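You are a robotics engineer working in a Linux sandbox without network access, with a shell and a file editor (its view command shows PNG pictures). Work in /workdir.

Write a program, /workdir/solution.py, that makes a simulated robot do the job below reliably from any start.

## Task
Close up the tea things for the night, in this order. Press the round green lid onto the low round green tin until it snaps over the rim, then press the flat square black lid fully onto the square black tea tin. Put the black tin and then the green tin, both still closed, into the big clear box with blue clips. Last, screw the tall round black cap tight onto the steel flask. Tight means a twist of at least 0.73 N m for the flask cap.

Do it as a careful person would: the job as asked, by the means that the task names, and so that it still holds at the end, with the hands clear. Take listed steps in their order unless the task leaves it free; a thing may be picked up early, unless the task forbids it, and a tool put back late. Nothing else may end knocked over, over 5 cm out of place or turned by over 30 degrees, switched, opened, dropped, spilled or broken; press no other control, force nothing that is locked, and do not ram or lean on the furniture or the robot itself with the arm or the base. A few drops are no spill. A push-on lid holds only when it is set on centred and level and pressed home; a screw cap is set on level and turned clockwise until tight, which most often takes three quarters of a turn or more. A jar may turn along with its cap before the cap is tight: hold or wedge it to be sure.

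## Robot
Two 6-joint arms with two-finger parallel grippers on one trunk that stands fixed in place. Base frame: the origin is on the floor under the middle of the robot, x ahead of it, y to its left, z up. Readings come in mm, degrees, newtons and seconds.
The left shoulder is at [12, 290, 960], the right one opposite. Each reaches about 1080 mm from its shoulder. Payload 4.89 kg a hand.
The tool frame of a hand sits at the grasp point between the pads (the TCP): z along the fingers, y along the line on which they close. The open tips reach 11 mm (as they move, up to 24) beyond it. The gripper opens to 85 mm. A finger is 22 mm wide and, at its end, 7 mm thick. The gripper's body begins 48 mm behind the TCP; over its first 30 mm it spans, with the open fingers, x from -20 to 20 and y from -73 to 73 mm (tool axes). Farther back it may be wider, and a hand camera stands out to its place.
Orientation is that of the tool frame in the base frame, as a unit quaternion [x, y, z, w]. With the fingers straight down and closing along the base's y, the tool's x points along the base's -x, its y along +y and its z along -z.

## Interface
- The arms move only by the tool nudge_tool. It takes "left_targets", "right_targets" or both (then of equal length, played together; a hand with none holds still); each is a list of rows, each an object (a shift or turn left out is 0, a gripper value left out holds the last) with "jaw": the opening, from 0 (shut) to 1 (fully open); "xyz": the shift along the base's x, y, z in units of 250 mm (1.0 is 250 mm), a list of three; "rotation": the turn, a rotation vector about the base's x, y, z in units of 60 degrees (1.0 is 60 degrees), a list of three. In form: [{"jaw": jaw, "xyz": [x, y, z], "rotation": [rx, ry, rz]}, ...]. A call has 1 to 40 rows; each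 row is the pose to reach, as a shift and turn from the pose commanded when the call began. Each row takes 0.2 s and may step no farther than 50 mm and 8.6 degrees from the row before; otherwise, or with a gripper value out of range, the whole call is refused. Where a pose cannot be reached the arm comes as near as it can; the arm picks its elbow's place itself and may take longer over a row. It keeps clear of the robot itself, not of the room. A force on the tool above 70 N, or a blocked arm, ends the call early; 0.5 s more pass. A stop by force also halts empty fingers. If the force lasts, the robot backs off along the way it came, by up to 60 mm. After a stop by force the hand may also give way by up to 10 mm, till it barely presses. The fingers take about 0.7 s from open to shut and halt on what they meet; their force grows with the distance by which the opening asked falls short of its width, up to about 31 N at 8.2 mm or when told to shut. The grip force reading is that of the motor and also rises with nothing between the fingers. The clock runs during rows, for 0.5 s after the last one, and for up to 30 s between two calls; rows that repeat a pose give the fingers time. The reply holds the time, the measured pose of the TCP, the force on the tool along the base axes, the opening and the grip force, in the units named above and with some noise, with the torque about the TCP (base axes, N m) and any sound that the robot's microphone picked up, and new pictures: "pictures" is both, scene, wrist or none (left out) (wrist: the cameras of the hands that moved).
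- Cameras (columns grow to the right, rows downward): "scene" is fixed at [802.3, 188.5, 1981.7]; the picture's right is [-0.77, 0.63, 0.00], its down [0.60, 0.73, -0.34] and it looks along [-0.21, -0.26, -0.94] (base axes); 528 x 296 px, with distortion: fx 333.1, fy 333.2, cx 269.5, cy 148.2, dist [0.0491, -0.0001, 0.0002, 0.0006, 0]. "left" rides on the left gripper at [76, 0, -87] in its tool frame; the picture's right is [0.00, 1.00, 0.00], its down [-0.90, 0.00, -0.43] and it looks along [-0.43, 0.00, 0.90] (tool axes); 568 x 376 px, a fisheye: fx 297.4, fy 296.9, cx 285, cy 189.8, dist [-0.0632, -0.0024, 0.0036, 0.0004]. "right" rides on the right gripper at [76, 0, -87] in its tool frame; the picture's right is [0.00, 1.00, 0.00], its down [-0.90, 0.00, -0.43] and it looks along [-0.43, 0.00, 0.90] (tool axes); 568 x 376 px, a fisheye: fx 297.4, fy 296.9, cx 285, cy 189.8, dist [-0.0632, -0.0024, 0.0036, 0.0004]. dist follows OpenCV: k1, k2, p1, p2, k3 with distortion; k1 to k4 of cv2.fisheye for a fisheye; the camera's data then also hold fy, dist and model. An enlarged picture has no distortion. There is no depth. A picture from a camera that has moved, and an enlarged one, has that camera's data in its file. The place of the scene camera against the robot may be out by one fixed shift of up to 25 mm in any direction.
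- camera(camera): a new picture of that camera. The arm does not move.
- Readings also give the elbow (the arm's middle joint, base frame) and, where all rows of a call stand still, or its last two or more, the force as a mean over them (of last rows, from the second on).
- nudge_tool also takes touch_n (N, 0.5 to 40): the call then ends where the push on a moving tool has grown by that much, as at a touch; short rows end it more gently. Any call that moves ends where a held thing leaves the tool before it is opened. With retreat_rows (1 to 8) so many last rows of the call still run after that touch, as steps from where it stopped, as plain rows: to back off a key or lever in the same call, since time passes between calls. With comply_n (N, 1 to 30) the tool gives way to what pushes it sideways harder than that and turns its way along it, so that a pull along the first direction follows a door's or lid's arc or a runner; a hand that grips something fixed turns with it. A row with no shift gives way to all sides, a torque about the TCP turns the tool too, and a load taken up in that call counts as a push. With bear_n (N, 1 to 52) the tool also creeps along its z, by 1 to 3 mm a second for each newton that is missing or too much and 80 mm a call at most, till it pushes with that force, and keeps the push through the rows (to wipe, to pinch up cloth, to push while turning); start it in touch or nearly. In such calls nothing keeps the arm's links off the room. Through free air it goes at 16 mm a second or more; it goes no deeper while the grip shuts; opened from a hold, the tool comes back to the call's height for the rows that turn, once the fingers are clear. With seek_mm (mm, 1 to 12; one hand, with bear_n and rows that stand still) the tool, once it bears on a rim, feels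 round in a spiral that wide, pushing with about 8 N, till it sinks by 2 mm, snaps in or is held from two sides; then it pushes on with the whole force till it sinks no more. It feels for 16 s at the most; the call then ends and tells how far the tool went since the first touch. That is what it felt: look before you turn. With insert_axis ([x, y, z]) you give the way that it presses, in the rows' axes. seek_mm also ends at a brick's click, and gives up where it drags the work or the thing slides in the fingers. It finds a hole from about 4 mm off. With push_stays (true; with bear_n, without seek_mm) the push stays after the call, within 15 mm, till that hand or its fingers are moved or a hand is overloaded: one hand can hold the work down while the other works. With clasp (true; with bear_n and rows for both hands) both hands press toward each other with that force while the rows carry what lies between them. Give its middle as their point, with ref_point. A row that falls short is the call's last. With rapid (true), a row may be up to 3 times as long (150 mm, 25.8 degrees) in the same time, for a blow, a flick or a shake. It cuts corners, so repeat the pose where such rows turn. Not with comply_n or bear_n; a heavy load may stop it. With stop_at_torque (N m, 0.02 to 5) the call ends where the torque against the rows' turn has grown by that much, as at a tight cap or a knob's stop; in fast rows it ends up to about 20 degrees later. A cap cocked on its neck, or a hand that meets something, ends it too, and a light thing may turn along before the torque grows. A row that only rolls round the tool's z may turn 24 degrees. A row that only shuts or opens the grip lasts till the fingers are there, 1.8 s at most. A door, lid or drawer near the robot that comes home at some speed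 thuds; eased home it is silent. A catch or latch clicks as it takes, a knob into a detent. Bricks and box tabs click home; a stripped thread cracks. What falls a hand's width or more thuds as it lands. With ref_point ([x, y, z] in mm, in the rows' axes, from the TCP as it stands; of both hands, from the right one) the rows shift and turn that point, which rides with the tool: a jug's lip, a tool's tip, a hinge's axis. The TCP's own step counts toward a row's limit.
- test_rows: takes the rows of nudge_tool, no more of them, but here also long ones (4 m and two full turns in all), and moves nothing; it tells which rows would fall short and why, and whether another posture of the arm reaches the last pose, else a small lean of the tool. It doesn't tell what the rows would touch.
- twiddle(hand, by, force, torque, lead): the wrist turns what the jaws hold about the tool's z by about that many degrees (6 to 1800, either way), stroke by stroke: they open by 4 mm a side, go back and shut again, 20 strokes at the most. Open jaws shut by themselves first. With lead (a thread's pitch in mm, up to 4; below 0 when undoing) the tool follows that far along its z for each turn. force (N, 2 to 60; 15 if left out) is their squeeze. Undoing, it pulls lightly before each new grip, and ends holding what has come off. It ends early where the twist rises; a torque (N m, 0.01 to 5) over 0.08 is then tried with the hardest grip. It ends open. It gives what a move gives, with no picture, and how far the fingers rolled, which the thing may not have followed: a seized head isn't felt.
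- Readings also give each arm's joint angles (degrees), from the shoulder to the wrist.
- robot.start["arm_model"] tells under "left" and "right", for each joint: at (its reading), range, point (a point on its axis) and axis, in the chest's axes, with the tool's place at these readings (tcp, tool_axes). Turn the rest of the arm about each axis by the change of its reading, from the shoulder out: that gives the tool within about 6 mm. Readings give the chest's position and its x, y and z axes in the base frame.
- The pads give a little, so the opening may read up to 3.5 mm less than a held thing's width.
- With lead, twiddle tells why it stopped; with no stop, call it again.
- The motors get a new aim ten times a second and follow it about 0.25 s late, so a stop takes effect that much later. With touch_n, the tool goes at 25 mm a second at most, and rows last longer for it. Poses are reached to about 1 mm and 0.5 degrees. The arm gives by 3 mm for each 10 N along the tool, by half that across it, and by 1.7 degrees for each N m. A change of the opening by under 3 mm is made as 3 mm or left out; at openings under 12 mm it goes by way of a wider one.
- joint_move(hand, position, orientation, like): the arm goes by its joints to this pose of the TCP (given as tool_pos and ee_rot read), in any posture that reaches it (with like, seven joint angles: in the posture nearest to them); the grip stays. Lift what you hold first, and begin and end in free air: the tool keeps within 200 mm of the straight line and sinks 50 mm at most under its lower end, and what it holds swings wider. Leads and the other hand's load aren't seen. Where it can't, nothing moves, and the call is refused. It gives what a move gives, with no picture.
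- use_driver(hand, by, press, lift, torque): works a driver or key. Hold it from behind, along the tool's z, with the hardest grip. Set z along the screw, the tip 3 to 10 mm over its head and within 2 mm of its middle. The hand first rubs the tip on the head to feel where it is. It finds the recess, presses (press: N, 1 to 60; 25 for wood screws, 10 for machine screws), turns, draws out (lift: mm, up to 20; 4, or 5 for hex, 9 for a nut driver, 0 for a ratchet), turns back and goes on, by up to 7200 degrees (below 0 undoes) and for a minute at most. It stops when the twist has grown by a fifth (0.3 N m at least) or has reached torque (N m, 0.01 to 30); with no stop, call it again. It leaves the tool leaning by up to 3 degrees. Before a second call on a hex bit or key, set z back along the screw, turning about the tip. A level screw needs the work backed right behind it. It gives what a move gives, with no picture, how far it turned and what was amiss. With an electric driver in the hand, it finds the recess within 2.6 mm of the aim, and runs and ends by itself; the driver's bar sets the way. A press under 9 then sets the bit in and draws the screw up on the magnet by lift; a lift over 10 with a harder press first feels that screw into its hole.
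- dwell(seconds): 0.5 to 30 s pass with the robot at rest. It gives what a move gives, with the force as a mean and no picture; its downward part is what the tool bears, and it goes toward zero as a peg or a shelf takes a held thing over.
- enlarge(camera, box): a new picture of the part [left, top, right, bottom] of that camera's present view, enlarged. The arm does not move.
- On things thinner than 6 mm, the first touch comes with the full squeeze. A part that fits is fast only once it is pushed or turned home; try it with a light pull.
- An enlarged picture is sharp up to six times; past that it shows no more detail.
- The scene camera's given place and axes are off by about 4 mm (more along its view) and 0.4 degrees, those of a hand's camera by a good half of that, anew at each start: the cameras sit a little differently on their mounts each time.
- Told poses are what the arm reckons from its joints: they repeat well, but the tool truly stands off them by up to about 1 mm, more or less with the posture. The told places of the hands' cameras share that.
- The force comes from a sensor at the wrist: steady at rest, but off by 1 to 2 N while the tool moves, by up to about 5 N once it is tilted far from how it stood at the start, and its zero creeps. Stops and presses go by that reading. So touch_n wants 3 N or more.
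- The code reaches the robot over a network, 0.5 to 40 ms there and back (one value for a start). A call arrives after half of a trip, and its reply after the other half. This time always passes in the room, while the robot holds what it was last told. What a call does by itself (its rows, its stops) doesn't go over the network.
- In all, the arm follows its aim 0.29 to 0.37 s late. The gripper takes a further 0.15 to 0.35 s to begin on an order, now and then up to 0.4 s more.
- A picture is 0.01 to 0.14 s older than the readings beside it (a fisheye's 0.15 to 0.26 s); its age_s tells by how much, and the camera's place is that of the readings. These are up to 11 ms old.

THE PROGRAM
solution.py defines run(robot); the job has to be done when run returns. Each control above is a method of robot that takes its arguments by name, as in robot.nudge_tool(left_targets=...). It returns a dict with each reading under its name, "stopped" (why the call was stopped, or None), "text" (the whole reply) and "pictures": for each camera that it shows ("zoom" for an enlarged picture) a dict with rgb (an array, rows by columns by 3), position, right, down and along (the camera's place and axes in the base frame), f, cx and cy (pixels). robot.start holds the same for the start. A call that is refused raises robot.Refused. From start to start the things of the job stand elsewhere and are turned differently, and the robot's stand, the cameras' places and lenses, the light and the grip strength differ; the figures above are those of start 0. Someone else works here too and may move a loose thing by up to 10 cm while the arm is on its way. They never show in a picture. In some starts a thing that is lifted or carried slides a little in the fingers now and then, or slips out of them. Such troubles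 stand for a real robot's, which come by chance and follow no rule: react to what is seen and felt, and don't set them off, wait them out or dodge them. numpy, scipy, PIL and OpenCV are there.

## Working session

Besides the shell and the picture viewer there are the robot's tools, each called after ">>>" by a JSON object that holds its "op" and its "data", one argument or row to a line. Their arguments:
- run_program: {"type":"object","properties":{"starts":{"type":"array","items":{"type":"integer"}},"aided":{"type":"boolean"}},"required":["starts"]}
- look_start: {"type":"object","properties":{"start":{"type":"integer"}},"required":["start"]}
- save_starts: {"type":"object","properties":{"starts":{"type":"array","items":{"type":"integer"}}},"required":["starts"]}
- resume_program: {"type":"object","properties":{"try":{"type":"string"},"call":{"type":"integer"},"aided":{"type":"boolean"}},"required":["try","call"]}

Start 0 reads:
t: 0.0
left_tool_pos: [347.5, 171.6, 1339.7]
left_ee_rot: [0.0, 1.0, -0.001, 0.0]
left_ft_force: [0.0, 0.0, 0.0]
left_moment: [0.0, 0.0, 0.0]
left_grip_width: 85.2
left_finger_force: 0.0
left_joint angles: [20.1, -10.7, 0.0, 69.4, 58.7, 90.0, 20.2]
left_elbow: [-17.1, 440.8, 1378.0]
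right_tool_pos: [349.4, -168.6, 1283.6]
right_ee_rot: [0.0, 1.0, 0.001, 0.0]
right_ft_force: [0.0, 0.0, 0.0]
right_moment: [0.0, 0.0, 0.0]
right_grip_width: 85.2
right_finger_force: 0.1
right_joint angles: [20.4, -13.9, 0.0, 81.0, 67.1, 89.9, 20.5]
right_elbow: [-38.1, -448.8, 1373.0]
chest position: [0.0, 0.0, 960.2]
chest axes: [[1.0, 0.0, 0.0], [0.0, 1.0, 0.0], [0.0, 0.0, 1.0]]
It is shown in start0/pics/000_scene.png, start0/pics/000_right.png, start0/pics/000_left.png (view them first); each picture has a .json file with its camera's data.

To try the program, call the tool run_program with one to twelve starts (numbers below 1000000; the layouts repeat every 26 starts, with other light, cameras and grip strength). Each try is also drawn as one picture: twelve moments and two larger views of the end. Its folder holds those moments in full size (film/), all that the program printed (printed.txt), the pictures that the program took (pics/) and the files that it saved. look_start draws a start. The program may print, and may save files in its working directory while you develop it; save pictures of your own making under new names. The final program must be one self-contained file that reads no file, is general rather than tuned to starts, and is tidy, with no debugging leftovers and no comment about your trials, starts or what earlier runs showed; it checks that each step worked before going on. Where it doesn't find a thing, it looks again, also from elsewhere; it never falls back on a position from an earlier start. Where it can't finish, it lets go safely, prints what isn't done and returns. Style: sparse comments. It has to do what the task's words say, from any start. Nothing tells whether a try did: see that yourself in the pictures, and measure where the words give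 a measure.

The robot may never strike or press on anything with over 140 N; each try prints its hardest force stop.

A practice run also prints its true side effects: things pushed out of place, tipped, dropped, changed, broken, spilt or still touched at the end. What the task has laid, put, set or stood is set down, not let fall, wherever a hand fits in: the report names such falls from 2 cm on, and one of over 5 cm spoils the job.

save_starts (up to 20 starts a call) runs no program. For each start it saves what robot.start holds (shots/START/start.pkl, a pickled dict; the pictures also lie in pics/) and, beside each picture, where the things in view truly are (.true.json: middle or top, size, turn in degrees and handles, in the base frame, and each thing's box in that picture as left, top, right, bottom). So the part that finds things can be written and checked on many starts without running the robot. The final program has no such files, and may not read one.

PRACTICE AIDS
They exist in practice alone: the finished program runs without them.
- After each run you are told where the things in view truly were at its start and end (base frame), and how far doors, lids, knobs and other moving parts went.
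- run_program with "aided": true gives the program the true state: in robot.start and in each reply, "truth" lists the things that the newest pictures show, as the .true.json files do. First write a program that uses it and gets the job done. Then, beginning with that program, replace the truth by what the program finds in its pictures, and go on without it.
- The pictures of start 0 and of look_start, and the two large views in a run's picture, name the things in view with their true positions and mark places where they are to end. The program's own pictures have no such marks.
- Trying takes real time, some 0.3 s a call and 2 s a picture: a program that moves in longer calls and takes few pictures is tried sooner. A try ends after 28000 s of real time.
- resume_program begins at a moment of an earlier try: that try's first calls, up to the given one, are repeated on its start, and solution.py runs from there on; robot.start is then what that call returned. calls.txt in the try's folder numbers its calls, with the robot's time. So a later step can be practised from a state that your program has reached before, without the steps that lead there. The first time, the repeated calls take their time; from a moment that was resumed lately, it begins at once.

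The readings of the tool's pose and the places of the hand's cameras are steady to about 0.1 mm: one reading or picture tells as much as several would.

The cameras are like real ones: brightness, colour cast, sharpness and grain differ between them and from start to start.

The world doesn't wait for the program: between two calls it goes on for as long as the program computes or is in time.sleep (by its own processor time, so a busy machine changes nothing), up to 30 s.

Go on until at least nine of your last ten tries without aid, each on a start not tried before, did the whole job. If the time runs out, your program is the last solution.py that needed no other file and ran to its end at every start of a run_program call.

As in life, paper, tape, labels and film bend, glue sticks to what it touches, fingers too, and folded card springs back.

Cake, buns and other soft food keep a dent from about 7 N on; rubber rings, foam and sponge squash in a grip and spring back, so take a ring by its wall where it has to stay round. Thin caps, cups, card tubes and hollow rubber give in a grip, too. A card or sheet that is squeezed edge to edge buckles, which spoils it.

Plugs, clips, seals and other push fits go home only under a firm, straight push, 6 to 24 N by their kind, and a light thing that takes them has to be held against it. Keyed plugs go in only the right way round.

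```bash
cd /workdir; ls -laR . | head -50; cat start0/pics/*.json; nproc; free -g; python3 -c "import cv2, scipy, numpy, sys; print(cv2.__version__, scipy.__version__, numpy.__version__, sys.version)"; pip list 2>/dev/null
```

```text
.:
total 16
drwxr-xr-x  4 agent agent 4096 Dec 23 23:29 .
drwxr-xr-x 22 root  root  4096 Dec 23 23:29 ..
drwxr-xr-x  2 agent agent 4096 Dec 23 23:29 pics
drwxr-xr-x  3 agent agent 4096 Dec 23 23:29 start0

./pics:
total 8
drwxr-xr-x 2 agent agent 4096 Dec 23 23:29 .
drwxr-xr-x 4 agent agent 4096 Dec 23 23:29 ..

./start0:
total 12
drwxr-xr-x 3 agent agent 4096 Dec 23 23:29 .
drwxr-xr-x 4 agent agent 4096 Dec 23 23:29 ..
drwxr-xr-x 2 agent agent 4096 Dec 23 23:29 pics

./start0/pics:
total 820
drwxr-xr-x 2 agent agent   4096 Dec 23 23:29 .
drwxr-xr-x 3 agent agent   4096 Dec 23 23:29 ..
-rw-r--r-- 1 agent agent    272 Jan  1  1970 000_left.json
-rw-r--r-- 1 agent agent 277707 Jan  1  1970 000_left.png
-rw-r--r-- 1 agent agent    268 Jan  1  1970 000_right.json
-rw-r--r-- 1 agent agent 281373 Jan  1  1970 000_right.png
-rw-r--r-- 1 agent agent    272 Jan  1  1970 000_scene.json
-rw-r--r-- 1 agent agent 255493 Jan  1  1970 000_scene.png
{"position": [271.7, 172.1, 1426.5], "right": [-0.0001, 1.0, -0.0003], "down": [0.9019, 0.0002, 0.4319], "along": [0.4319, -0.0002, -0.9019], "f": 297.4, "cx": 285.0, "cy": 189.8, "fy": 296.9, "dist": [-0.0632, -0.0024, 0.0036, 0.0004], "model": "fisheye", "age_s": 0.193}{"position": [273.5, -168.3, 1369.8], "right": [0.001, 1.0, 0.0026], "down": [0.9021, -0.002, 0.4315], "along": [0.4315, 0.002, -0.9021], "f": 297.4, "cx": 285.0, "cy": 189.8, "fy": 296.9, "dist": [-0.0632, -0.0024, 0.0036, 0.0004], "model": "fisheye", "age_s": 0.223}{"position": [802.3, 188.5, 1981.7], "right": [-0.7739, 0.6333, 0.0], "down":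 [0.5966, 0.729, -0.3356], "along": [-0.2125, -0.2597, -0.942], "f": 333.1, "cx": 269.5, "cy": 148.2, "fy": 333.2, "dist": [0.0491, -0.0001, 0.0002, 0.0006, 0], "model": "radial", "age_s": 0.023}2
               total        used        free      shared  buff/cache   available
Mem:               3           0           3           0           0           3
Swap:              0           0           0
4.12.0 1.16.1 2.3.5 3.13.15 (main, Aug  5 2026, 12:25:43) [GCC 15.3.0]
```

View /workdir/start0/pics/000_scene.png

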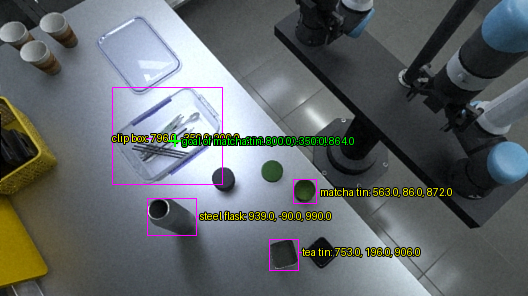

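View /workdir/start0/pics/000_right.png

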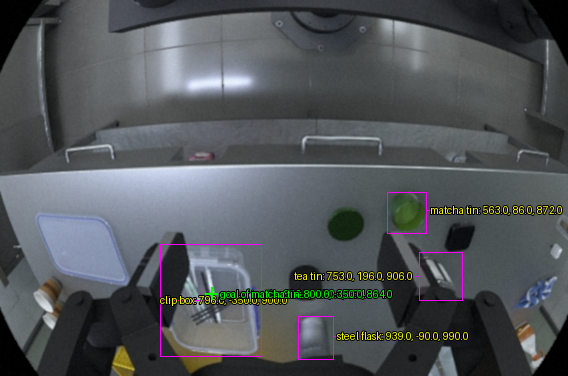

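View /workdir/start0/pics/000_left.png

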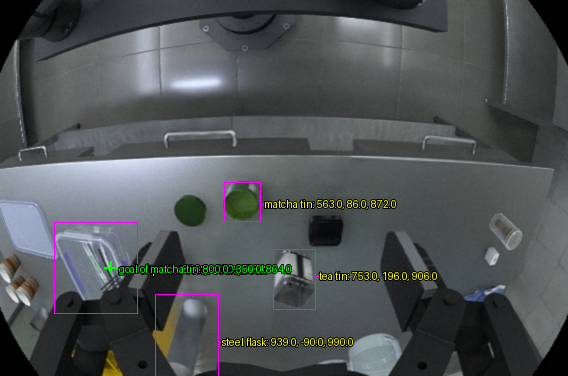

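>>> {"op": "save_starts", "data": {
  "starts": [0,1,2,3,4,5,6,7,8,9,10,11,12,13,14,15,16,17,18,19]
}}

```text
shots/0: start.pkl, pics/000_scene.true.json, pics/000_right.true.json, pics/000_left.true.json
shots/1: start.pkl, pics/000_scene.true.json, pics/000_right.true.json, pics/000_left.true.json
shots/2: start.pkl, pics/000_scene.true.json, pics/000_right.true.json, pics/000_left.true.json
shots/3: start.pkl, pics/000_scene.true.json, pics/000_right.true.json, pics/000_left.true.json
shots/4: start.pkl, pics/000_scene.true.json, pics/000_right.true.json, pics/000_left.true.json
shots/5: start.pkl, pics/000_scene.true.json, pics/000_right.true.json, pics/000_left.true.json
shots/6: start.pkl, pics/000_scene.true.json, pics/000_right.true.json, pics/000_left.true.json
shots/7: start.pkl, pics/000_scene.true.json, pics/000_right.true.json, pics/000_left.true.json
shots/8: start.pkl, pics/000_scene.true.json, pics/000_right.true.json, pics/000_left.true.json
shots/9: start.pkl, pics/000_scene.true.json, pics/000_right.true.json, pics/000_left.true.json
shots/10: start.pkl, pics/000_scene.true.json, pics/000_right.true.json, pics/000_left.true.json
shots/11: start.pkl, pics/000_scene.true.json, pics/000_right.true.json, pics/000_left.true.json
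shots/12: start.pkl, pics/000_scene.true.json, pics/000_right.true.json, pics/000_left.true.json
shots/13: start.pkl, pics/000_scene.true.json, pics/000_right.true.json, pics/000_left.true.json
shots/14: start.pkl, pics/000_scene.true.json, pics/000_right.true.json, pics/000_left.true.json
shots/15: start.pkl, pics/000_scene.true.json, pics/000_right.true.json, pics/000_left.true.json
shots/16: start.pkl, pics/000_scene.true.json, pics/000_right.true.json, pics/000_left.true.json
shots/17: start.pkl, pics/000_scene.true.json, pics/000_right.true.json, pics/000_left.true.json
shots/18: start.pkl, pics/000_scene.true.json, pics/000_right.true.json, pics/000_left.true.json
shots/19: start.pkl, pics/000_scene.true.json, pics/000_right.true.json, pics/000_left.true.json
```

```bash
cd /workdir; ls shots/0 shots/0/pics; cat shots/0/pics/*.true.json; python3 -c "
import pickle
s=pickle.load(open('shots/0/start.pkl','rb'))
for k,v in s.items():
    if k=='pictures':
        for c,p in v.items(): print(c,{a:(b if a!='rgb' else b.shape) for a,b in p.items()})
    else: print(k,repr(v))
"
```

```text
shots/0:
pics
start.pkl

shots/0/pics:
000_left.json
000_left.png
000_left.true.json
000_right.json
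000_right.png
000_right.true.json
000_scene.json
000_scene.png
000_scene.true.json
{"time_s": 0.0, "things": [{"name": "matcha tin", "centre": [563.0, 86.0, 872.0], "size": [72.0, 72.0, 44.0], "yaw": -176.0, "tilt": 0, "foot_top_z": [850.0, 894.0], "box": [224, 182, 260, 221]}, {"name": "tea tin", "centre": [753.0, 196.0, 906.0], "size": [74.0, 74.0, 113.0], "yaw": 65.0, "tilt": 0, "foot_top_z": [850.0, 963.0], "box": [273, 249, 315, 309]}, {"name": "clip box", "centre": [796.0, -350.0, 900.0], "size": [226.0, 336.0, 100.0], "yaw": -90.0, "tilt": 0, "foot_top_z": [850.0, 950.0], "box": [54, 222, 137, 313]}, {"name": "steel flask", "centre": [939.0, -90.0, 990.0], "size": [78.0, 78.0, 280.0], "yaw": 61.0, "tilt": 0, "foot_top_z": [850.0, 1130.0], "box": [155, 294, 218, 388]}]}{"time_s": 0.0, "things": [{"name": "matcha tin", "centre": [563.0, 86.0, 872.0], "size": [72.0, 72.0, 44.0], "yaw": -176.0, "tilt": 0, "foot_top_z": [850.0, 894.0], "box": [387, 192, 426, 233]}, {"name": "tea tin", "centre": [753.0, 196.0, 906.0], "size": [74.0, 74.0, 113.0], "yaw": 65.0, "tilt": 0, "foot_top_z": [850.0, 963.0], "box": [419, 252, 462, 300]}, {"name": "clip box", "centre": [796.0, -350.0, 900.0], "size": [226.0, 336.0, 100.0], "yaw": -90.0, "tilt": 0, "foot_top_z": [850.0, 950.0], "box": [160, 244, 261, 356]}, {"name": "steel flask", "centre": [939.0, -90.0, 990.0], "size": [78.0, 78.0, 280.0], "yaw": 61.0, "tilt": 0, "foot_top_z": [850.0, 1130.0], "box": [298, 316, 333, 359]}]}{"time_s": 0.0, "things": [{"name": "matcha tin", "centre": [563.0, 86.0, 872.0], "size": [72.0, 72.0, 44.0], "yaw": -176.0, "tilt": 0, "foot_top_z": [850.0, 894.0], "box": [293, 179, 316, 203]}, {"name": "tea tin", "centre": [753.0, 196.0, 906.0], "size": [74.0, 74.0, 113.0], "yaw": 65.0, "tilt": 0, "foot_top_z":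 [850.0, 963.0], "box": [269, 239, 298, 270]}, {"name": "clip box", "centre": [796.0, -350.0, 900.0], "size": [226.0, 336.0, 100.0], "yaw": -90.0, "tilt": 0, "foot_top_z": [850.0, 950.0], "box": [112, 87, 222, 184]}, {"name": "steel flask", "centre": [939.0, -90.0, 990.0], "size": [78.0, 78.0, 280.0], "yaw": 61.0, "tilt": 0, "foot_top_z": [850.0, 1130.0], "box": [147, 198, 196, 235]}]}stopped None
text 't: 0.0\nleft_tool_pos: [347.5, 171.6, 1339.7]\nleft_ee_rot: [0.0, 1.0, -0.001, 0.0]\nleft_ft_force: [0.0, 0.0, 0.0]\nleft_moment: [0.0, 0.0, 0.0]\nleft_grip_width: 85.2\nleft_finger_force: 0.0\nleft_joint angles: [20.1, -10.7, 0.0, 69.4, 58.7, 90.0, 20.2]\nleft_elbow: [-17.1, 440.8, 1378.0]\nright_tool_pos: [349.4, -168.6, 1283.6]\nright_ee_rot: [0.0, 1.0, 0.001, 0.0]\nright_ft_force: [0.0, 0.0, 0.0]\nright_moment: [0.0, 0.0, 0.0]\nright_grip_width: 85.2\nright_finger_force: 0.1\nright_joint angles: [20.4, -13.9, 0.0, 81.0, 67.1, 89.9, 20.5]\nright_elbow: [-38.1, -448.8, 1373.0]\nchest position: [0.0, 0.0, 960.2]\nchest axes: [[1.0, 0.0, 0.0], [0.0, 1.0, 0.0], [0.0, 0.0, 1.0]]'
t 0.0
left_tool_pos [347.5, 171.6, 1339.7]
left_ee_rot [0.0, 1.0, -0.001, 0.0]
left_ft_force [0.0, 0.0, 0.0]
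left_moment [0.0, 0.0, 0.0]
left_grip_width 85.2
left_finger_force 0.0
left_joint angles [20.1, -10.7, 0.0, 69.4, 58.7, 90.0, 20.2]
left_elbow [-17.1, 440.8, 1378.0]
right_tool_pos [349.4, -168.6, 1283.6]
right_ee_rot [0.0, 1.0, 0.001, 0.0]
right_ft_force [0.0, 0.0, 0.0]
right_moment [0.0, 0.0, 0.0]
right_grip_width 85.2
right_finger_force 0.1
right_joint angles [20.4, -13.9, 0.0, 81.0, 67.1, 89.9, 20.5]
right_elbow [-38.1, -448.8, 1373.0]
chest position [0.0, 0.0, 960.2]
chest axes [[1.0, 0.0, 0.0], [0.0, 1.0, 0.0], [0.0, 0.0, 1.0]]
scene {'position': array([ 802.3,  188.5, 1981.7]), 'right': array([-0.7739,  0.6333,  0.    ]), 'down': array([ 0.5966,  0.729 , -0.3356]), 'along': array([-0.2125, -0.2597, -0.942 ]), 'f': 333.1, 'cx': 269.5, 'cy': 148.2, 'fy': 333.2, 'dist': array([ 0.0491, -0.0001,  0.0002,  0.0006,  0.    ]), 'model': 'radial', 'age_s': 0.023, 'rgb': (296, 528, 3)}
right {'position': array([ 273.5, -168.3, 1369.8]), 'right': array([0.001 , 1.    , 0.0026]), 'down': array([ 0.9021, -0.002 ,  0.4315]), 'along': array([ 0.4315,  0.002 , -0.9021]), 'f': 297.4, 'cx': 285.0, 'cy': 189.8, 'fy': 296.9, 'dist': array([-0.0632, -0.0024,  0.0036,  0.0004]), 'model': 'fisheye', 'age_s': 0.223, 'rgb': (376, 568, 3)}
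left {'position': array([ 271.7,  172.1, 1426.5]), 'right': array([-1.e-04,  1.e+00, -3.e-04]), 'down': array([9.019e-01, 2.000e-04, 4.319e-01]), 'along': array([ 4.319e-01, -2.000e-04, -9.019e-01]), 'f': 297.4, 'cx': 285.0, 'cy': 189.8, 'fy': 296.9, 'dist': array([-0.0632, -0.0024,  0.0036,  0.0004]), 'model': 'fisheye', 'age_s': 0.193, 'rgb': (376, 568, 3)}
arm_model {'left': {'at': [20.13, -10.75, 0.0, 69.39, 58.67, 89.95, 20.16], 'range': [[-170.0, 170.0], [-95.0, 112.0], [0.0, 0.0], [2.0, 164.0], [-66.0, 273.0], [-170.0, 170.0], [-175.0, 175.0]], 'point': [[60.0, 420.0, 0.0], [12.5, 290.4, 0.0], [12.5, 290.4, 0.0], [-16.8, 440.7, 417.5], [297.5, 325.5, 621.5], [253.8, 206.3, 621.5], [347.7, 171.7, 521.6]], 'axis': [[0.0, 0.0, -1.0], [0.3442, 0.9389, 0.0], [0.0, 0.0, 0.0], [0.3442, 0.9389, 0.0], [-0.3442, -0.9389, 0.0], [0.9389, -0.3442, 0.0006], [-0.0003, 0.0009, 1.0]], 'slides': [False, False, False, False, False, False, False], 'tcp': [347.7, 171.6, 379.6], 'tool_axes': [[-1.0, -0.0006, -0.0002], [-0.0006, 1.0, -0.0009], [0.0003, -0.0009, -1.0]]}, 'right': {'at': [20.45, -13.92, 0.0, 80.96, 67.08, 89.9, 20.46], 'range': [[-170.0, 170.0], [-95.0, 112.0], [0.0, 0.0], [2.0, 164.0], [-66.0, 273.0], [-170.0, 170.0], [-175.0, 175.0]], 'point': [[60.0, -420.0, 0.0], [11.8, -290.7, 0.0], [11.8, -290.7, 0.0], [-38.3, -449.2, 412.5], [299.9, -323.1, 565.4], [255.6, -204.1, 565.4], [349.3, -168.9, 465.5]], 'axis': [[0.0, 0.0, 1.0], [-0.3494, 0.937, 0.0], [0.0, 0.0, 0.0], [-0.3494, 0.937, 0.0], [0.3494, -0.937, 0.0], [-0.937, -0.3494, -0.0007], [0.0, 0.0019, -1.0]], 'slides': [False, False, False, False, False, False, False], 'tcp': [349.3, -168.7, 323.5], 'tool_axes': [[-1.0, 0.0003, 0.0], [0.0003, 1.0, 0.0019], [0.0, 0.0019, -1.0]]}}
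```

```bash
cd /workdir; cat > tb.py <<'E'
import pickle, json, numpy as np, cv2
from PIL import Image
def sheet(ims, cols, path, labels=None):
    h=max(i.shape[0] for i in ims); w=max(i.shape[1] for i in ims)
    rows=(len(ims)+cols-1)//cols
    S=np.zeros((rows*h,cols*w,3),np.uint8)
    for k,i in enumerate(ims):
        i=np.ascontiguousarray(i).copy()
        if labels: cv2.putText(i,str(labels[k]),(4,16),0,0.6,(255,0,255),2)
        S[k//cols*h:k//cols*h+i.shape[0],k%cols*w:k%cols*w+i.shape[1]]=i
    Image.fromarray(S).save(path)
def st(n): return pickle.load(open(f'/workdir/shots/{n}/start.pkl','rb'))
def tr(n):
    d={}
    for c in ('scene','left','right'):
        for t in json.load(open(f'/workdir/shots/{n}/pics/000_{c}.true.json'))['things']: d[t['name']]=t
    return d
E
python3 -c "
from tb import *
for n in range(20):
    s=st(n); t=tr(n)
    print(n, s['pictures']['scene']['position'], s['left_tool_pos'], s['right_tool_pos'], s['chest position'])
    for k,v in t.items(): print('    ',k,v['centre'],v['size'],v['yaw'],v['foot_top_z'])
sheet([st(n)['pictures']['scene']['rgb'] for n in range(12)],3,'pics/a.png',list(range(12)))
sheet([st(n)['pictures']['scene']['rgb'] for n in range(12,20)],3,'pics/b.png',list(range(12,20)))
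"
```

```text
0 [ 802.3  188.5 1981.7] [347.5, 171.6, 1339.7] [349.4, -168.6, 1283.6] [0.0, 0.0, 960.2]
     matcha tin [563.0, 86.0, 872.0] [72.0, 72.0, 44.0] -176.0 [850.0, 894.0]
     tea tin [753.0, 196.0, 906.0] [74.0, 74.0, 113.0] 65.0 [850.0, 963.0]
     clip box [796.0, -350.0, 900.0] [226.0, 336.0, 100.0] -90.0 [850.0, 950.0]
     steel flask [939.0, -90.0, 990.0] [78.0, 78.0, 280.0] 61.0 [850.0, 1130.0]
1 [ 388.1 -129.6 2006.8] [499.5, 255.2, 1240.5] [372.4, -108.8, 1240.0] [0.3, 0.0, 960.0]
     matcha tin [516.0, 189.0, 872.0] [72.0, 72.0, 44.0] -163.0 [850.0, 894.0]
     tea tin [773.0, 457.0, 906.0] [74.0, 74.0, 113.0] -29.0 [850.0, 963.0]
     clip box [696.0, -300.0, 900.0] [226.0, 336.0, 100.0] -90.0 [850.0, 950.0]
     steel flask [837.0, 8.0, 990.0] [78.0, 78.0, 280.0] 176.0 [850.0, 1130.0]
     lid [550.0, 320.0, 859.0] [82.0, 82.0, 18.0] -90.0 [850.0, 868.0]
     matcha tin lid [500.0, 10.0, 856.0] [79.0, 78.0, 13.0] -90.0 [850.0, 863.0]
2 [1011.8   64.3 1910.9] [357.9, 149.0, 1300.2] [356.4, -153.5, 1292.0] [0.1, -0.0, 960.1]
     matcha tin [588.0, 125.0, 872.0] [72.0, 72.0, 44.0] 170.0 [850.0, 894.0]
     tea tin [734.0, 266.0, 906.0] [74.0, 74.0, 113.0] 30.0 [850.0, 963.0]
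     clip box [746.0, -300.0, 900.0] [226.0, 336.0, 100.0] -90.0 [850.0, 950.0]
     steel flask [992.0, 124.0, 990.0] [78.0, 78.0, 280.0] 136.0 [850.0, 1130.0]
3 [ 504.2 -230.6 1974.5] [344.2, 179.6, 1300.1] [378.0, -88.7, 1285.7] [-0.2, 0.1, 959.9]
     matcha tin [497.0, 200.0, 872.0] [72.0, 72.0, 44.0] -100.0 [850.0, 894.0]
     tea tin [731.0, 336.0, 906.0] [74.0, 74.0, 113.0] -26.0 [850.0, 963.0]
     clip box [746.0, -300.0, 900.0] [226.0, 336.0, 100.0] -90.0 [850.0, 950.0]
     steel flask [994.0, 52.0, 990.0] [78.0, 78.0, 280.0] -5.0 [850.0, 1130.0]
4 [ 648.8 -108.6 1987.4] [450.4, 147.5, 1241.3] [449.9, -150.5, 1241.0] [0.1, -0.1, 960.2]
     matcha tin [568.0, 69.0, 872.0] [72.0, 72.0, 44.0] 169.0 [850.0, 894.0]
     tea tin [785.0, 203.0, 906.0] [74.0, 74.0, 113.0] 172.0 [850.0, 963.0]
     clip box [596.0, -300.0, 900.0] [226.0, 336.0, 100.0] -90.0 [850.0, 950.0]
     steel flask [916.0, -68.0, 990.0] [78.0, 78.0, 280.0] 98.0 [850.0, 1130.0]Traceback (most recent call last):
  File "<string>", line 6, in <module>
    for k,v in t.items(): print('    ',k,v['centre'],v['size'],v['yaw'],v['foot_top_z'])
                                                     ~^^^^^^^^
KeyError: 'size'
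```

View /workdir/pics/a.png

```text
The path /workdir/pics/a.png does not exist. Please provide a valid path.
```

```bash
cd /workdir; python3 -c "
from tb import *
for n in range(5,20):
    s=st(n); t=tr(n)
    print(n, s['pictures']['scene']['position'], s['left_tool_pos'], s['right_tool_pos'])
    for k,v in t.items(): print('    ',k,*[b for a,b in v.items() if a not in('name','box')])
sheet([st(n)['pictures']['scene']['rgb'] for n in range(12)],3,'pics/a.png',list(range(12)))
sheet([st(n)['pictures']['scene']['rgb'] for n in range(12,20)],3,'pics/b.png',list(range(12,20)))
"
```

```text
5 [ 992.7 -116.8 1982.4] [352.2, 163.2, 1312.6] [335.2, -195.1, 1348.3]
     matcha tin [608.0, 137.0, 872.0] [72.0, 72.0, 44.0] -92.0 0 [850.0, 894.0]
     tea tin [603.0, -2.0, 906.0] [74.0, 74.0, 113.0] 57.0 0 [850.0, 963.0]
     clip box [646.0, -350.0, 900.0] [226.0, 336.0, 100.0] -90.0 0 [850.0, 950.0]
     steel flask [982.0, -71.0, 990.0] [78.0, 78.0, 280.0] 55.0 0 [850.0, 1130.0]
6 [ 488.4  169.3 1987.5] [460.2, 320.3, 1272.4] [378.1, -88.5, 1240.9]
     matcha tin [504.0, 119.0, 872.0] [72.0, 72.0, 44.0] -180.0 0 [850.0, 894.0]
     tea tin [770.0, 270.0, 906.0] [74.0, 74.0, 113.0] 170.0 0 [850.0, 963.0]
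     clip box [796.0, -300.0, 900.0] [226.0, 336.0, 100.0] -90.0 0 [850.0, 950.0]
     steel flask [898.0, 214.0, 990.0] [78.0, 78.0, 280.0] 10.0 0 [850.0, 1130.0]
7 [ 659.6 -767.  1609.2] [353.0, 161.8, 1290.2] [372.1, -108.3, 1241.2]
     matcha tin [644.0, 205.0, 872.0] [72.0, 72.0, 44.0] -116.0 0 [850.0, 894.0]
     tea tin [777.0, 102.0, 906.0] [74.0, 74.0, 113.0] -28.0 0 [850.0, 963.0]
     clip box [846.0, -250.0, 900.0] [226.0, 336.0, 100.0] -90.0 0 [850.0, 950.0]
     steel flask [917.0, 88.0, 990.0] [78.0, 78.0, 280.0] 60.0 0 [850.0, 1130.0]
8 [ 454.3 -204.6 1953.4] [449.8, 150.9, 1241.2] [425.5, -207.6, 1275.1]
     matcha tin [837.0, 194.0, 872.0] [72.0, 72.0, 44.0] 107.0 0 [850.0, 894.0]
     tea tin [944.0, 92.0, 906.0] [74.0, 74.0, 113.0] -71.0 0 [850.0, 963.0]
     clip box [796.0, -350.0, 900.0] [226.0, 336.0, 100.0] -90.0 0 [850.0, 950.0]
     steel flask [928.0, -121.0, 990.0] [78.0, 78.0, 280.0] -121.0 0 [850.0, 1130.0]
     lid [650.0, 270.0, 859.0] [82.0, 82.0, 18.0] -90.0 0 [850.0, 868.0]
9 [ 948.7  894.8 1837. ] [427.1, 207.5, 1241.0] [364.5, -134.1, 1320.1]
     matcha tin [590.0, 214.0, 872.0] [72.0, 72.0, 44.0] 123.0 0 [850.0, 894.0]
     tea tin [857.0, 186.0, 906.0] [74.0, 74.0, 113.0] -143.0 0 [850.0, 963.0]
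     clip box [596.0, -300.0, 900.0] [226.0, 336.0, 100.0] -90.0 0 [850.0, 950.0]
     steel flask [885.0, 27.0, 990.0] [78.0, 78.0, 280.0] -24.0 0 [850.0, 1130.0]
     lid [450.0, 320.0, 859.0] [82.0, 82.0, 18.0] -90.0 0 [850.0, 868.0]
     matcha tin lid [400.0, 10.0, 856.0] [79.0, 78.0, 13.0] -90.0 0 [850.0, 863.0]
10 [ 770.9  201.2 1966.5] [330.7, 203.2, 1330.0] [378.9, -84.5, 1240.7]
     matcha tin [574.0, 307.0, 872.0] [72.0, 72.0, 44.0] 0.0 0 [850.0, 894.0]
     tea tin [603.0, 217.0, 906.0] [74.0, 74.0, 113.0] 6.0 0 [850.0, 963.0]
     clip box [596.0, -300.0, 900.0] [226.0, 336.0, 100.0] -90.0 0 [850.0, 950.0]
     steel flask [935.0, 11.0, 990.0] [78.0, 78.0, 280.0] 47.0 0 [850.0, 1130.0]
     matcha tin lid [400.0, 10.0, 856.0] [79.0, 78.0, 13.0] -90.0 0 [850.0, 863.0]
     left box clip [600.0, -187.0, 922.0] [[600.0, -192.0, 916.0]] turns [-1.0, 0.0, 0.0] [600.0, -184.0, 936.0] 196.7 [0.0, 198.0]
     flask cap [550.0, -70.0, 873.0] [75.0, 75.0, 46.0] -90.0 0 [850.0, 896.0]
11 [ 717.3   70.7 2053.8] [460.1, 319.5, 1241.0] [372.9, -104.7, 1241.0]
     matcha tin [505.0, 297.0, 872.0] [72.0, 72.0, 44.0] -8.0 0 [850.0, 894.0]
     tea tin [881.0, 481.0, 906.0] [74.0, 74.0, 113.0] 44.0 0 [850.0, 963.0]
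     clip box [796.0, -250.0, 900.0] [226.0, 336.0, 100.0] -90.0 0 [850.0, 950.0]
     steel flask [873.0, 194.0, 990.0] [78.0, 78.0, 280.0] -42.0 0 [850.0, 1130.0]
     lid [650.0, 370.0, 859.0] [82.0, 82.0, 18.0] -90.0 0 [850.0, 868.0]
12 [ 594.5  282.3 2006.8] [390.1, 270.0, 1309.7] [380.3, -77.2, 1289.7]
     matcha tin [491.0, 392.0, 872.0] [72.0, 72.0, 44.0] 97.0 0 [850.0, 894.0]
     tea tin [861.0, 323.0, 906.0] [74.0, 74.0, 113.0] 145.0 0 [850.0, 963.0]
     clip box [746.0, -200.0, 900.0] [226.0, 336.0, 100.0] -90.0 0 [850.0, 950.0]
     steel flask [710.0, 145.0, 990.0] [78.0, 78.0, 280.0] -98.0 0 [850.0, 1130.0]
13 [ 289.5   83.4 2040.3] [319.1, 220.7, 1341.1] [385.1, -46.6, 1241.0]
     matcha tin [494.0, 424.0, 872.0] [72.0, 72.0, 44.0] -113.0 0 [850.0, 894.0]
     tea tin [811.0, 297.0, 906.0] [74.0, 74.0, 113.0] -73.0 0 [850.0, 963.0]
     clip box [746.0, -250.0, 900.0] [226.0, 336.0, 100.0] -90.0 0 [850.0, 950.0]
     steel flask [743.0, 185.0, 990.0] [78.0, 78.0, 280.0] 64.0 0 [850.0, 1130.0]
     matcha tin lid [550.0, 60.0, 856.0] [79.0, 78.0, 13.0] -90.0 0 [850.0, 863.0]
14 [ 692.1 -257.  1977.2] [357.6, 312.7, 1305.5] [376.9, -91.9, 1310.7]
     matcha tin [434.0, 247.0, 872.0] [72.0, 72.0, 44.0] 174.0 0 [850.0, 894.0]
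     tea tin [848.0, 342.0, 906.0] [74.0, 74.0, 113.0] -10.0 0 [850.0, 963.0]
     clip box [696.0, -250.0, 900.0] [226.0, 336.0, 100.0] -90.0 0 [850.0, 950.0]
     steel flask [643.0, 230.0, 990.0] [78.0, 78.0, 280.0] -151.0 0 [850.0, 1130.0]
15 [ 771.8 -188.  1979.9] [350.5, 165.9, 1292.6] [367.7, -123.6, 1316.3]
     matcha tin [511.0, -132.0, 872.0] [72.0, 72.0, 44.0] 4.0 0 [850.0, 894.0]
     tea tin [659.0, 338.0, 906.0] [74.0, 74.0, 113.0] -6.0 0 [850.0, 963.0]
     clip box [646.0, -350.0, 900.0] [226.0, 336.0, 100.0] -90.0 0 [850.0, 950.0]
     steel flask [979.0, 9.0, 990.0] [78.0, 78.0, 280.0] 44.0 0 [850.0, 1130.0]
16 [ 601.8   58.3 1986. ] [357.4, 152.9, 1322.8] [377.7, -90.2, 1272.4]
     matcha tin [787.0, 94.0, 872.0] [72.0, 72.0, 44.0] 140.0 0 [850.0, 894.0]
     tea tin [887.0, 256.0, 906.0] [74.0, 74.0, 113.0] 37.0 0 [850.0, 963.0]
     clip box [796.0, -300.0, 900.0] [226.0, 336.0, 100.0] -90.0 0 [850.0, 950.0]
     steel flask [1005.0, 234.0, 990.0] [78.0, 78.0, 280.0] 89.0 0 [850.0, 1130.0]
17 [ 718.4 -175.4 1982.5] [369.6, 120.2, 1315.1] [448.8, -154.0, 1241.1]
     matcha tin [369.0, 146.0, 872.0] [72.0, 72.0, 44.0] -10.0 0 [850.0, 894.0]
     tea tin [788.0, 303.0, 906.0] [74.0, 74.0, 113.0] 144.0 0 [850.0, 963.0]
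     clip box [546.0, -350.0, 900.0] [226.0, 336.0, 100.0] -90.0 0 [850.0, 950.0]
     steel flask [817.0, -177.0, 990.0] [78.0, 78.0, 280.0] 137.0 0 [850.0, 1130.0]
     left box clip [550.0, -237.0, 922.0] [[550.0, -242.0, 916.0]] turns [-1.0, 0.0, 0.0] [550.0, -234.0, 936.0] 196.7 [0.0, 198.0]
     flask cap [500.0, -120.0, 873.0] [75.0, 75.0, 46.0] -90.0 0 [850.0, 896.0]
     matcha tin lid [350.0, -40.0, 856.0] [79.0, 78.0, 13.0] -90.0 0 [850.0, 863.0]
     paper-wrapped straw [572.0, -349.0, 857.0] [215.0, 12.0, 7.0] 0.0 0 [854.0, 861.0]
     china spoon [478.0, -386.0, 859.0] [122.0, 27.0, 10.0] 178.0 0 [854.0, 864.0]
18 [ 493.6 -590.  1844.5] [333.3, 198.4, 1314.9] [359.4, -145.8, 1311.5]
     matcha tin [660.0, 200.0, 872.0] [72.0, 72.0, 44.0] 108.0 0 [850.0, 894.0]
     tea tin [861.0, 120.0, 906.0] [74.0, 74.0, 113.0] -66.0 0 [850.0, 963.0]
     clip box [846.0, -300.0, 900.0] [226.0, 336.0, 100.0] -90.0 0 [850.0, 950.0]
     steel flask [755.0, 59.0, 990.0] [78.0, 78.0, 280.0] -8.0 0 [850.0, 1130.0]
19 [ 441.8 -825.  1646.6] [357.8, 150.9, 1270.6] [360.0, -145.0, 1267.5]
     matcha tin [527.0, 101.0, 872.0] [72.0, 72.0, 44.0] -3.0 0 [850.0, 894.0]
     tea tin [629.0, 108.0, 906.0] [74.0, 74.0, 113.0] -60.0 0 [850.0, 963.0]
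     clip box [646.0, -350.0, 900.0] [226.0, 336.0, 100.0] -90.0 0 [850.0, 950.0]
     steel flask [983.0, -21.0, 990.0] [78.0, 78.0, 280.0] -59.0 0 [850.0, 1130.0]
     matcha tin lid [450.0, -40.0, 856.0] [79.0, 78.0, 13.0] -90.0 0 [850.0, 863.0]
     lid [500.0, 270.0, 859.0] [82.0, 82.0, 18.0] -90.0 0 [850.0, 868.0]
```

View /workdir/pics/a.png

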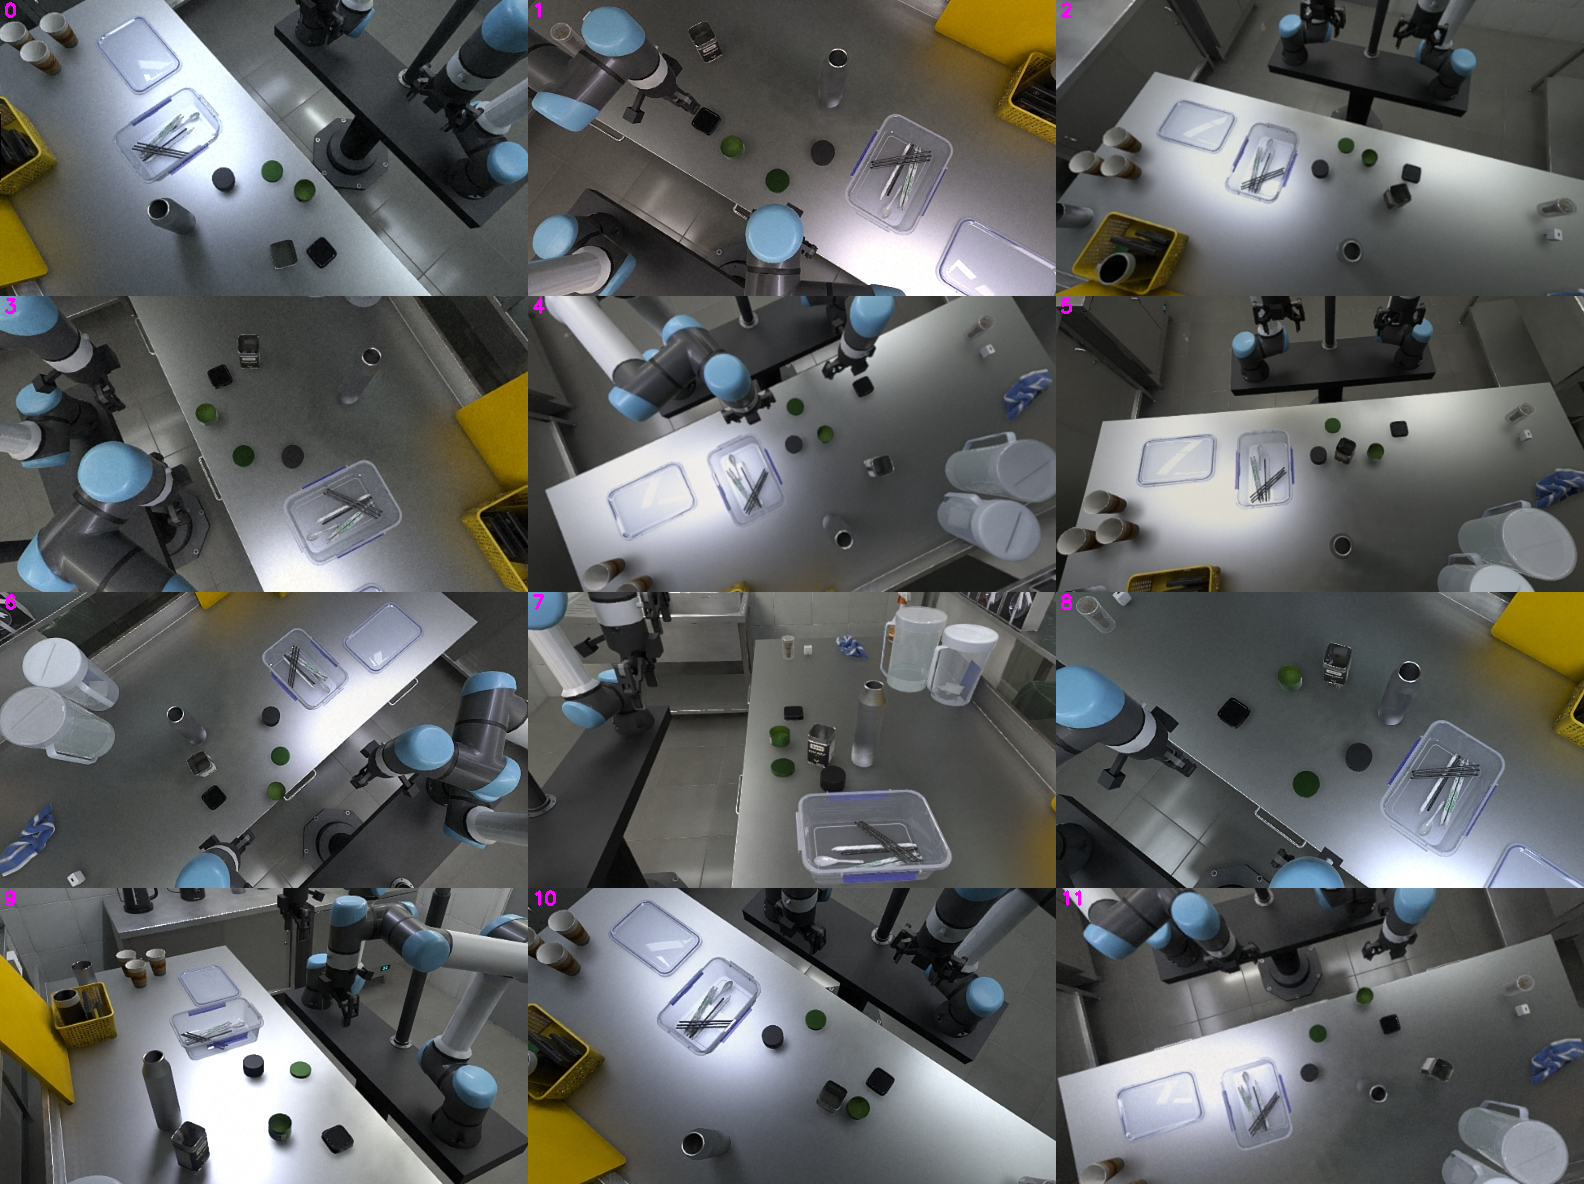

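View /workdir/pics/b.png

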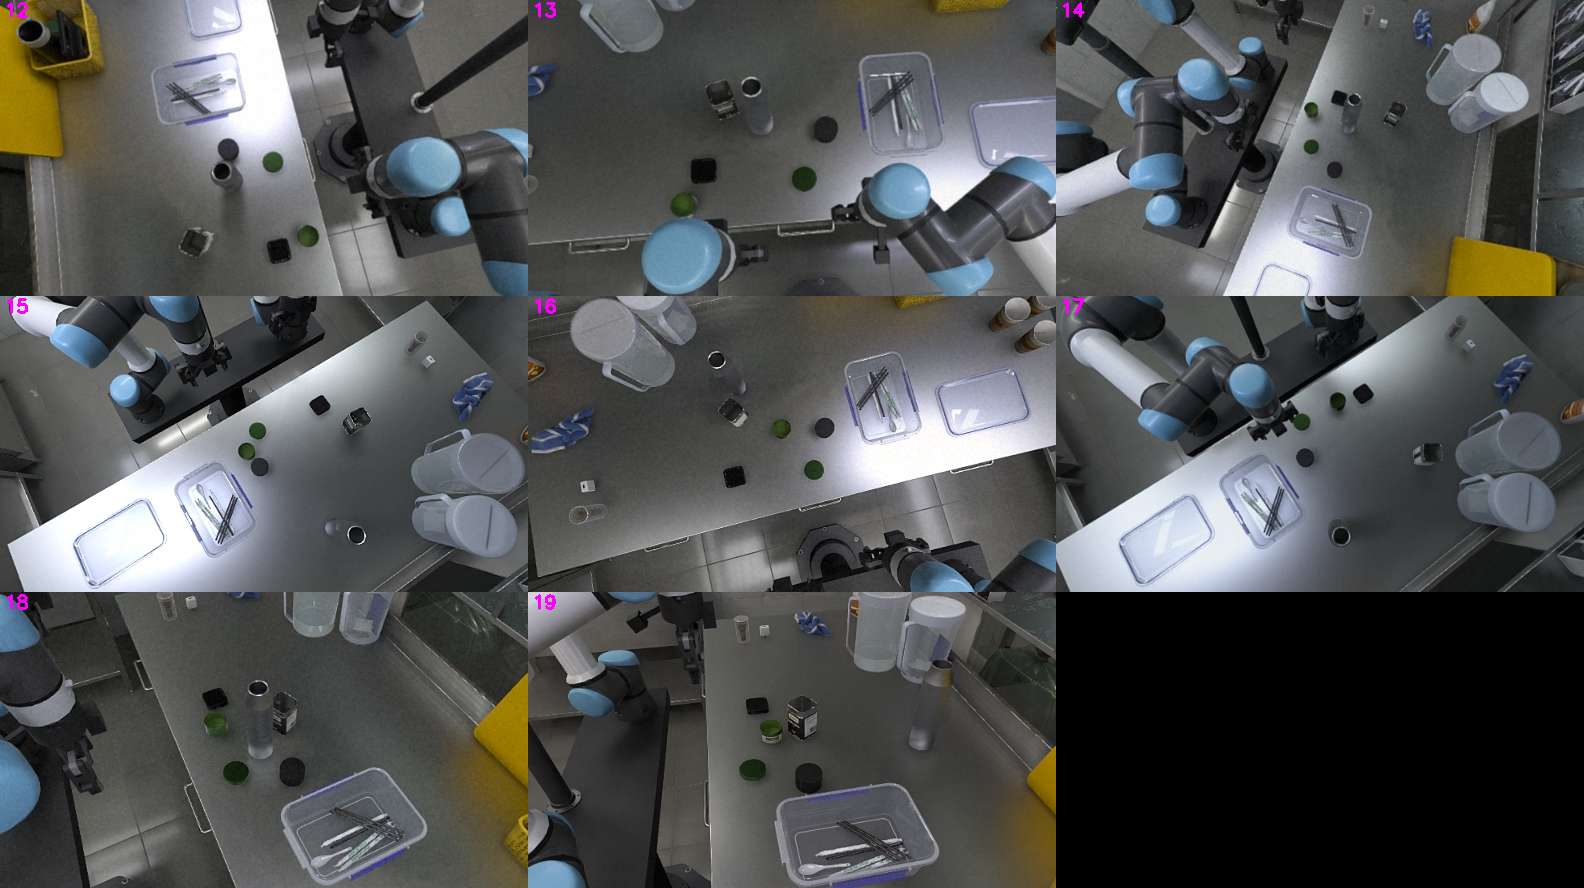

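```bash
cd /workdir; mkdir -p dev; cat > dev/base.py <<'E'
import numpy as np, cv2, pickle, math
from scipy.spatial.transform import Rotation as Rot

def down(yaw=0.0, pitch=0.0):
    return Rot.from_euler('z', yaw, degrees=True) * Rot.from_euler('y', -pitch, degrees=True) * Rot.from_quat([0, 1, 0, 0])

class Dev:
    def __init__(s, robot):
        s.r = robot; s.last = dict(robot.start); s.n = 0; s.saved = []
    def take(s, rep):
        s.last.update(rep); return rep
    def pose(s, h):
        return np.array(s.last[h + '_tool_pos'], float), Rot.from_quat(s.last[h + '_ee_rot'])
    def go(s, h, p=None, R=None, jaw=None, step=40, turn=7, hold=0, **kw):
        p0, R0 = s.pose(h)
        p = p0 if p is None else np.array(p, float); R = R0 if R is None else R
        d = p - p0; w = (R * R0.inv()).as_rotvec(degrees=True)
        n = max(1, math.ceil(np.linalg.norm(d) / step), math.ceil(np.linalg.norm(w) / turn))
        rows = []
        for i in list(range(1, n + 1)) + [n] * hold:
            row = dict(xyz=list(d * i / n / 250), rotation=list(w * i / n / 60))
            if jaw is not None: row['jaw'] = jaw
            rows.append(row)
        rep = s.take(s.r.nudge_tool(**{h + '_targets': rows}, **kw))
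        if rep['stopped']: print('STOP', rep['stopped'])
        return rep
    def pic(s, cam, tag, box=None):
        rep = s.r.camera(camera=cam) if box is None else s.r.enlarge(camera=cam, box=[int(b) for b in box])
        s.take(rep)
        p = list(rep['pictures'].values())[0]
        s.saved.append((tag, p, {k: v for k, v in s.last.items() if k != 'pictures'}))
        return p
    def dump(s):
        pickle.dump(s.saved, open('saved.pkl', 'wb'))

def project(c, P):
    P = np.asarray(P, float) - c['position']
    x, y, z = P @ c['right'], P @ c['down'], P @ c['along']
    m = c.get('model'); k = c.get('dist')
    if m == 'fisheye':
        r = np.hypot(x, y) + 1e-9; t = np.arctan2(r, z)
        td = t * (1 + k[0]*t**2 + k[1]*t**4 + k[2]*t**6 + k[3]*t**8)
        a, b = x / r * td, y / r * td
    else:
        a, b = x / z, y / z
        if m == 'radial':
            r2 = a*a + b*b; g = 1 + k[0]*r2 + k[1]*r2**2 + k[4]*r2**3
            a, b = a*g + 2*k[2]*a*b + k[3]*(r2 + 2*a*a), b*g + k[2]*(r2 + 2*b*b) + 2*k[3]*a*b
    return np.stack([c['cx'] + c['f'] * a, c['cy'] + c.get('fy', c['f']) * b], -1)
E
cat dev/base.py > solution.py; cat >> solution.py <<'E'

def run(robot):
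    d = Dev(robot)
    print(robot.start['truth'])
    spots = [('left', 'gtin', (563, 86, 894)), ('left', 'glid', (600, -40, 863)), ('left', 'blid', (650, 270, 868)), ('left', 'btin', (753, 196, 963))]
    for h, tag, p in spots:
        p = np.array(p, float)
        cur = d.pose(h)[0]
        d.go(h, [cur[0], cur[1], max(cur[2], 1060)])
        d.go(h, [p[0], p[1], 1060], down())
        r = d.go(h, p + [0, 0, 70], down(), hold=2)
        c = d.pic(h, tag)
        print(tag, d.last['truth'])
        u = project(c, p)
        r = d.pic(h, tag + 'z', [u[0] - 120, u[1] - 80, u[0] + 120, u[1] + 80])
        print({k: v for k, v in r.items() if k != 'rgb'}, r['rgb'].shape)
    d.go('left', [650, 250, 1200])
    d.go('right', [700, -350, 1200], down())
    d.go('right', [800, -350, 1080], down(0, 10), hold=2)
    d.pic('right', 'box')
    print(d.last['text'])
    print(d.last['truth'])
    d.pic('right', 'boxz', [150, 60, 420, 320])
    d.go('right', [700, -350, 1150], down())
    d.go('right', [750, -120, 1150], down())
    d.go('right', [750, -120, 966], down(), hold=2)
    d.pic('right', 'cap')
    print(d.last['truth'])
    d.go('right', [750, -120, 1200], down())
    d.go('right', [860, -90, 1190], down(0, 50), hold=2)
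    d.pic('right', 'flask')
    print(d.last['text'])
    d.dump()
E
```

```text
(no output)
```

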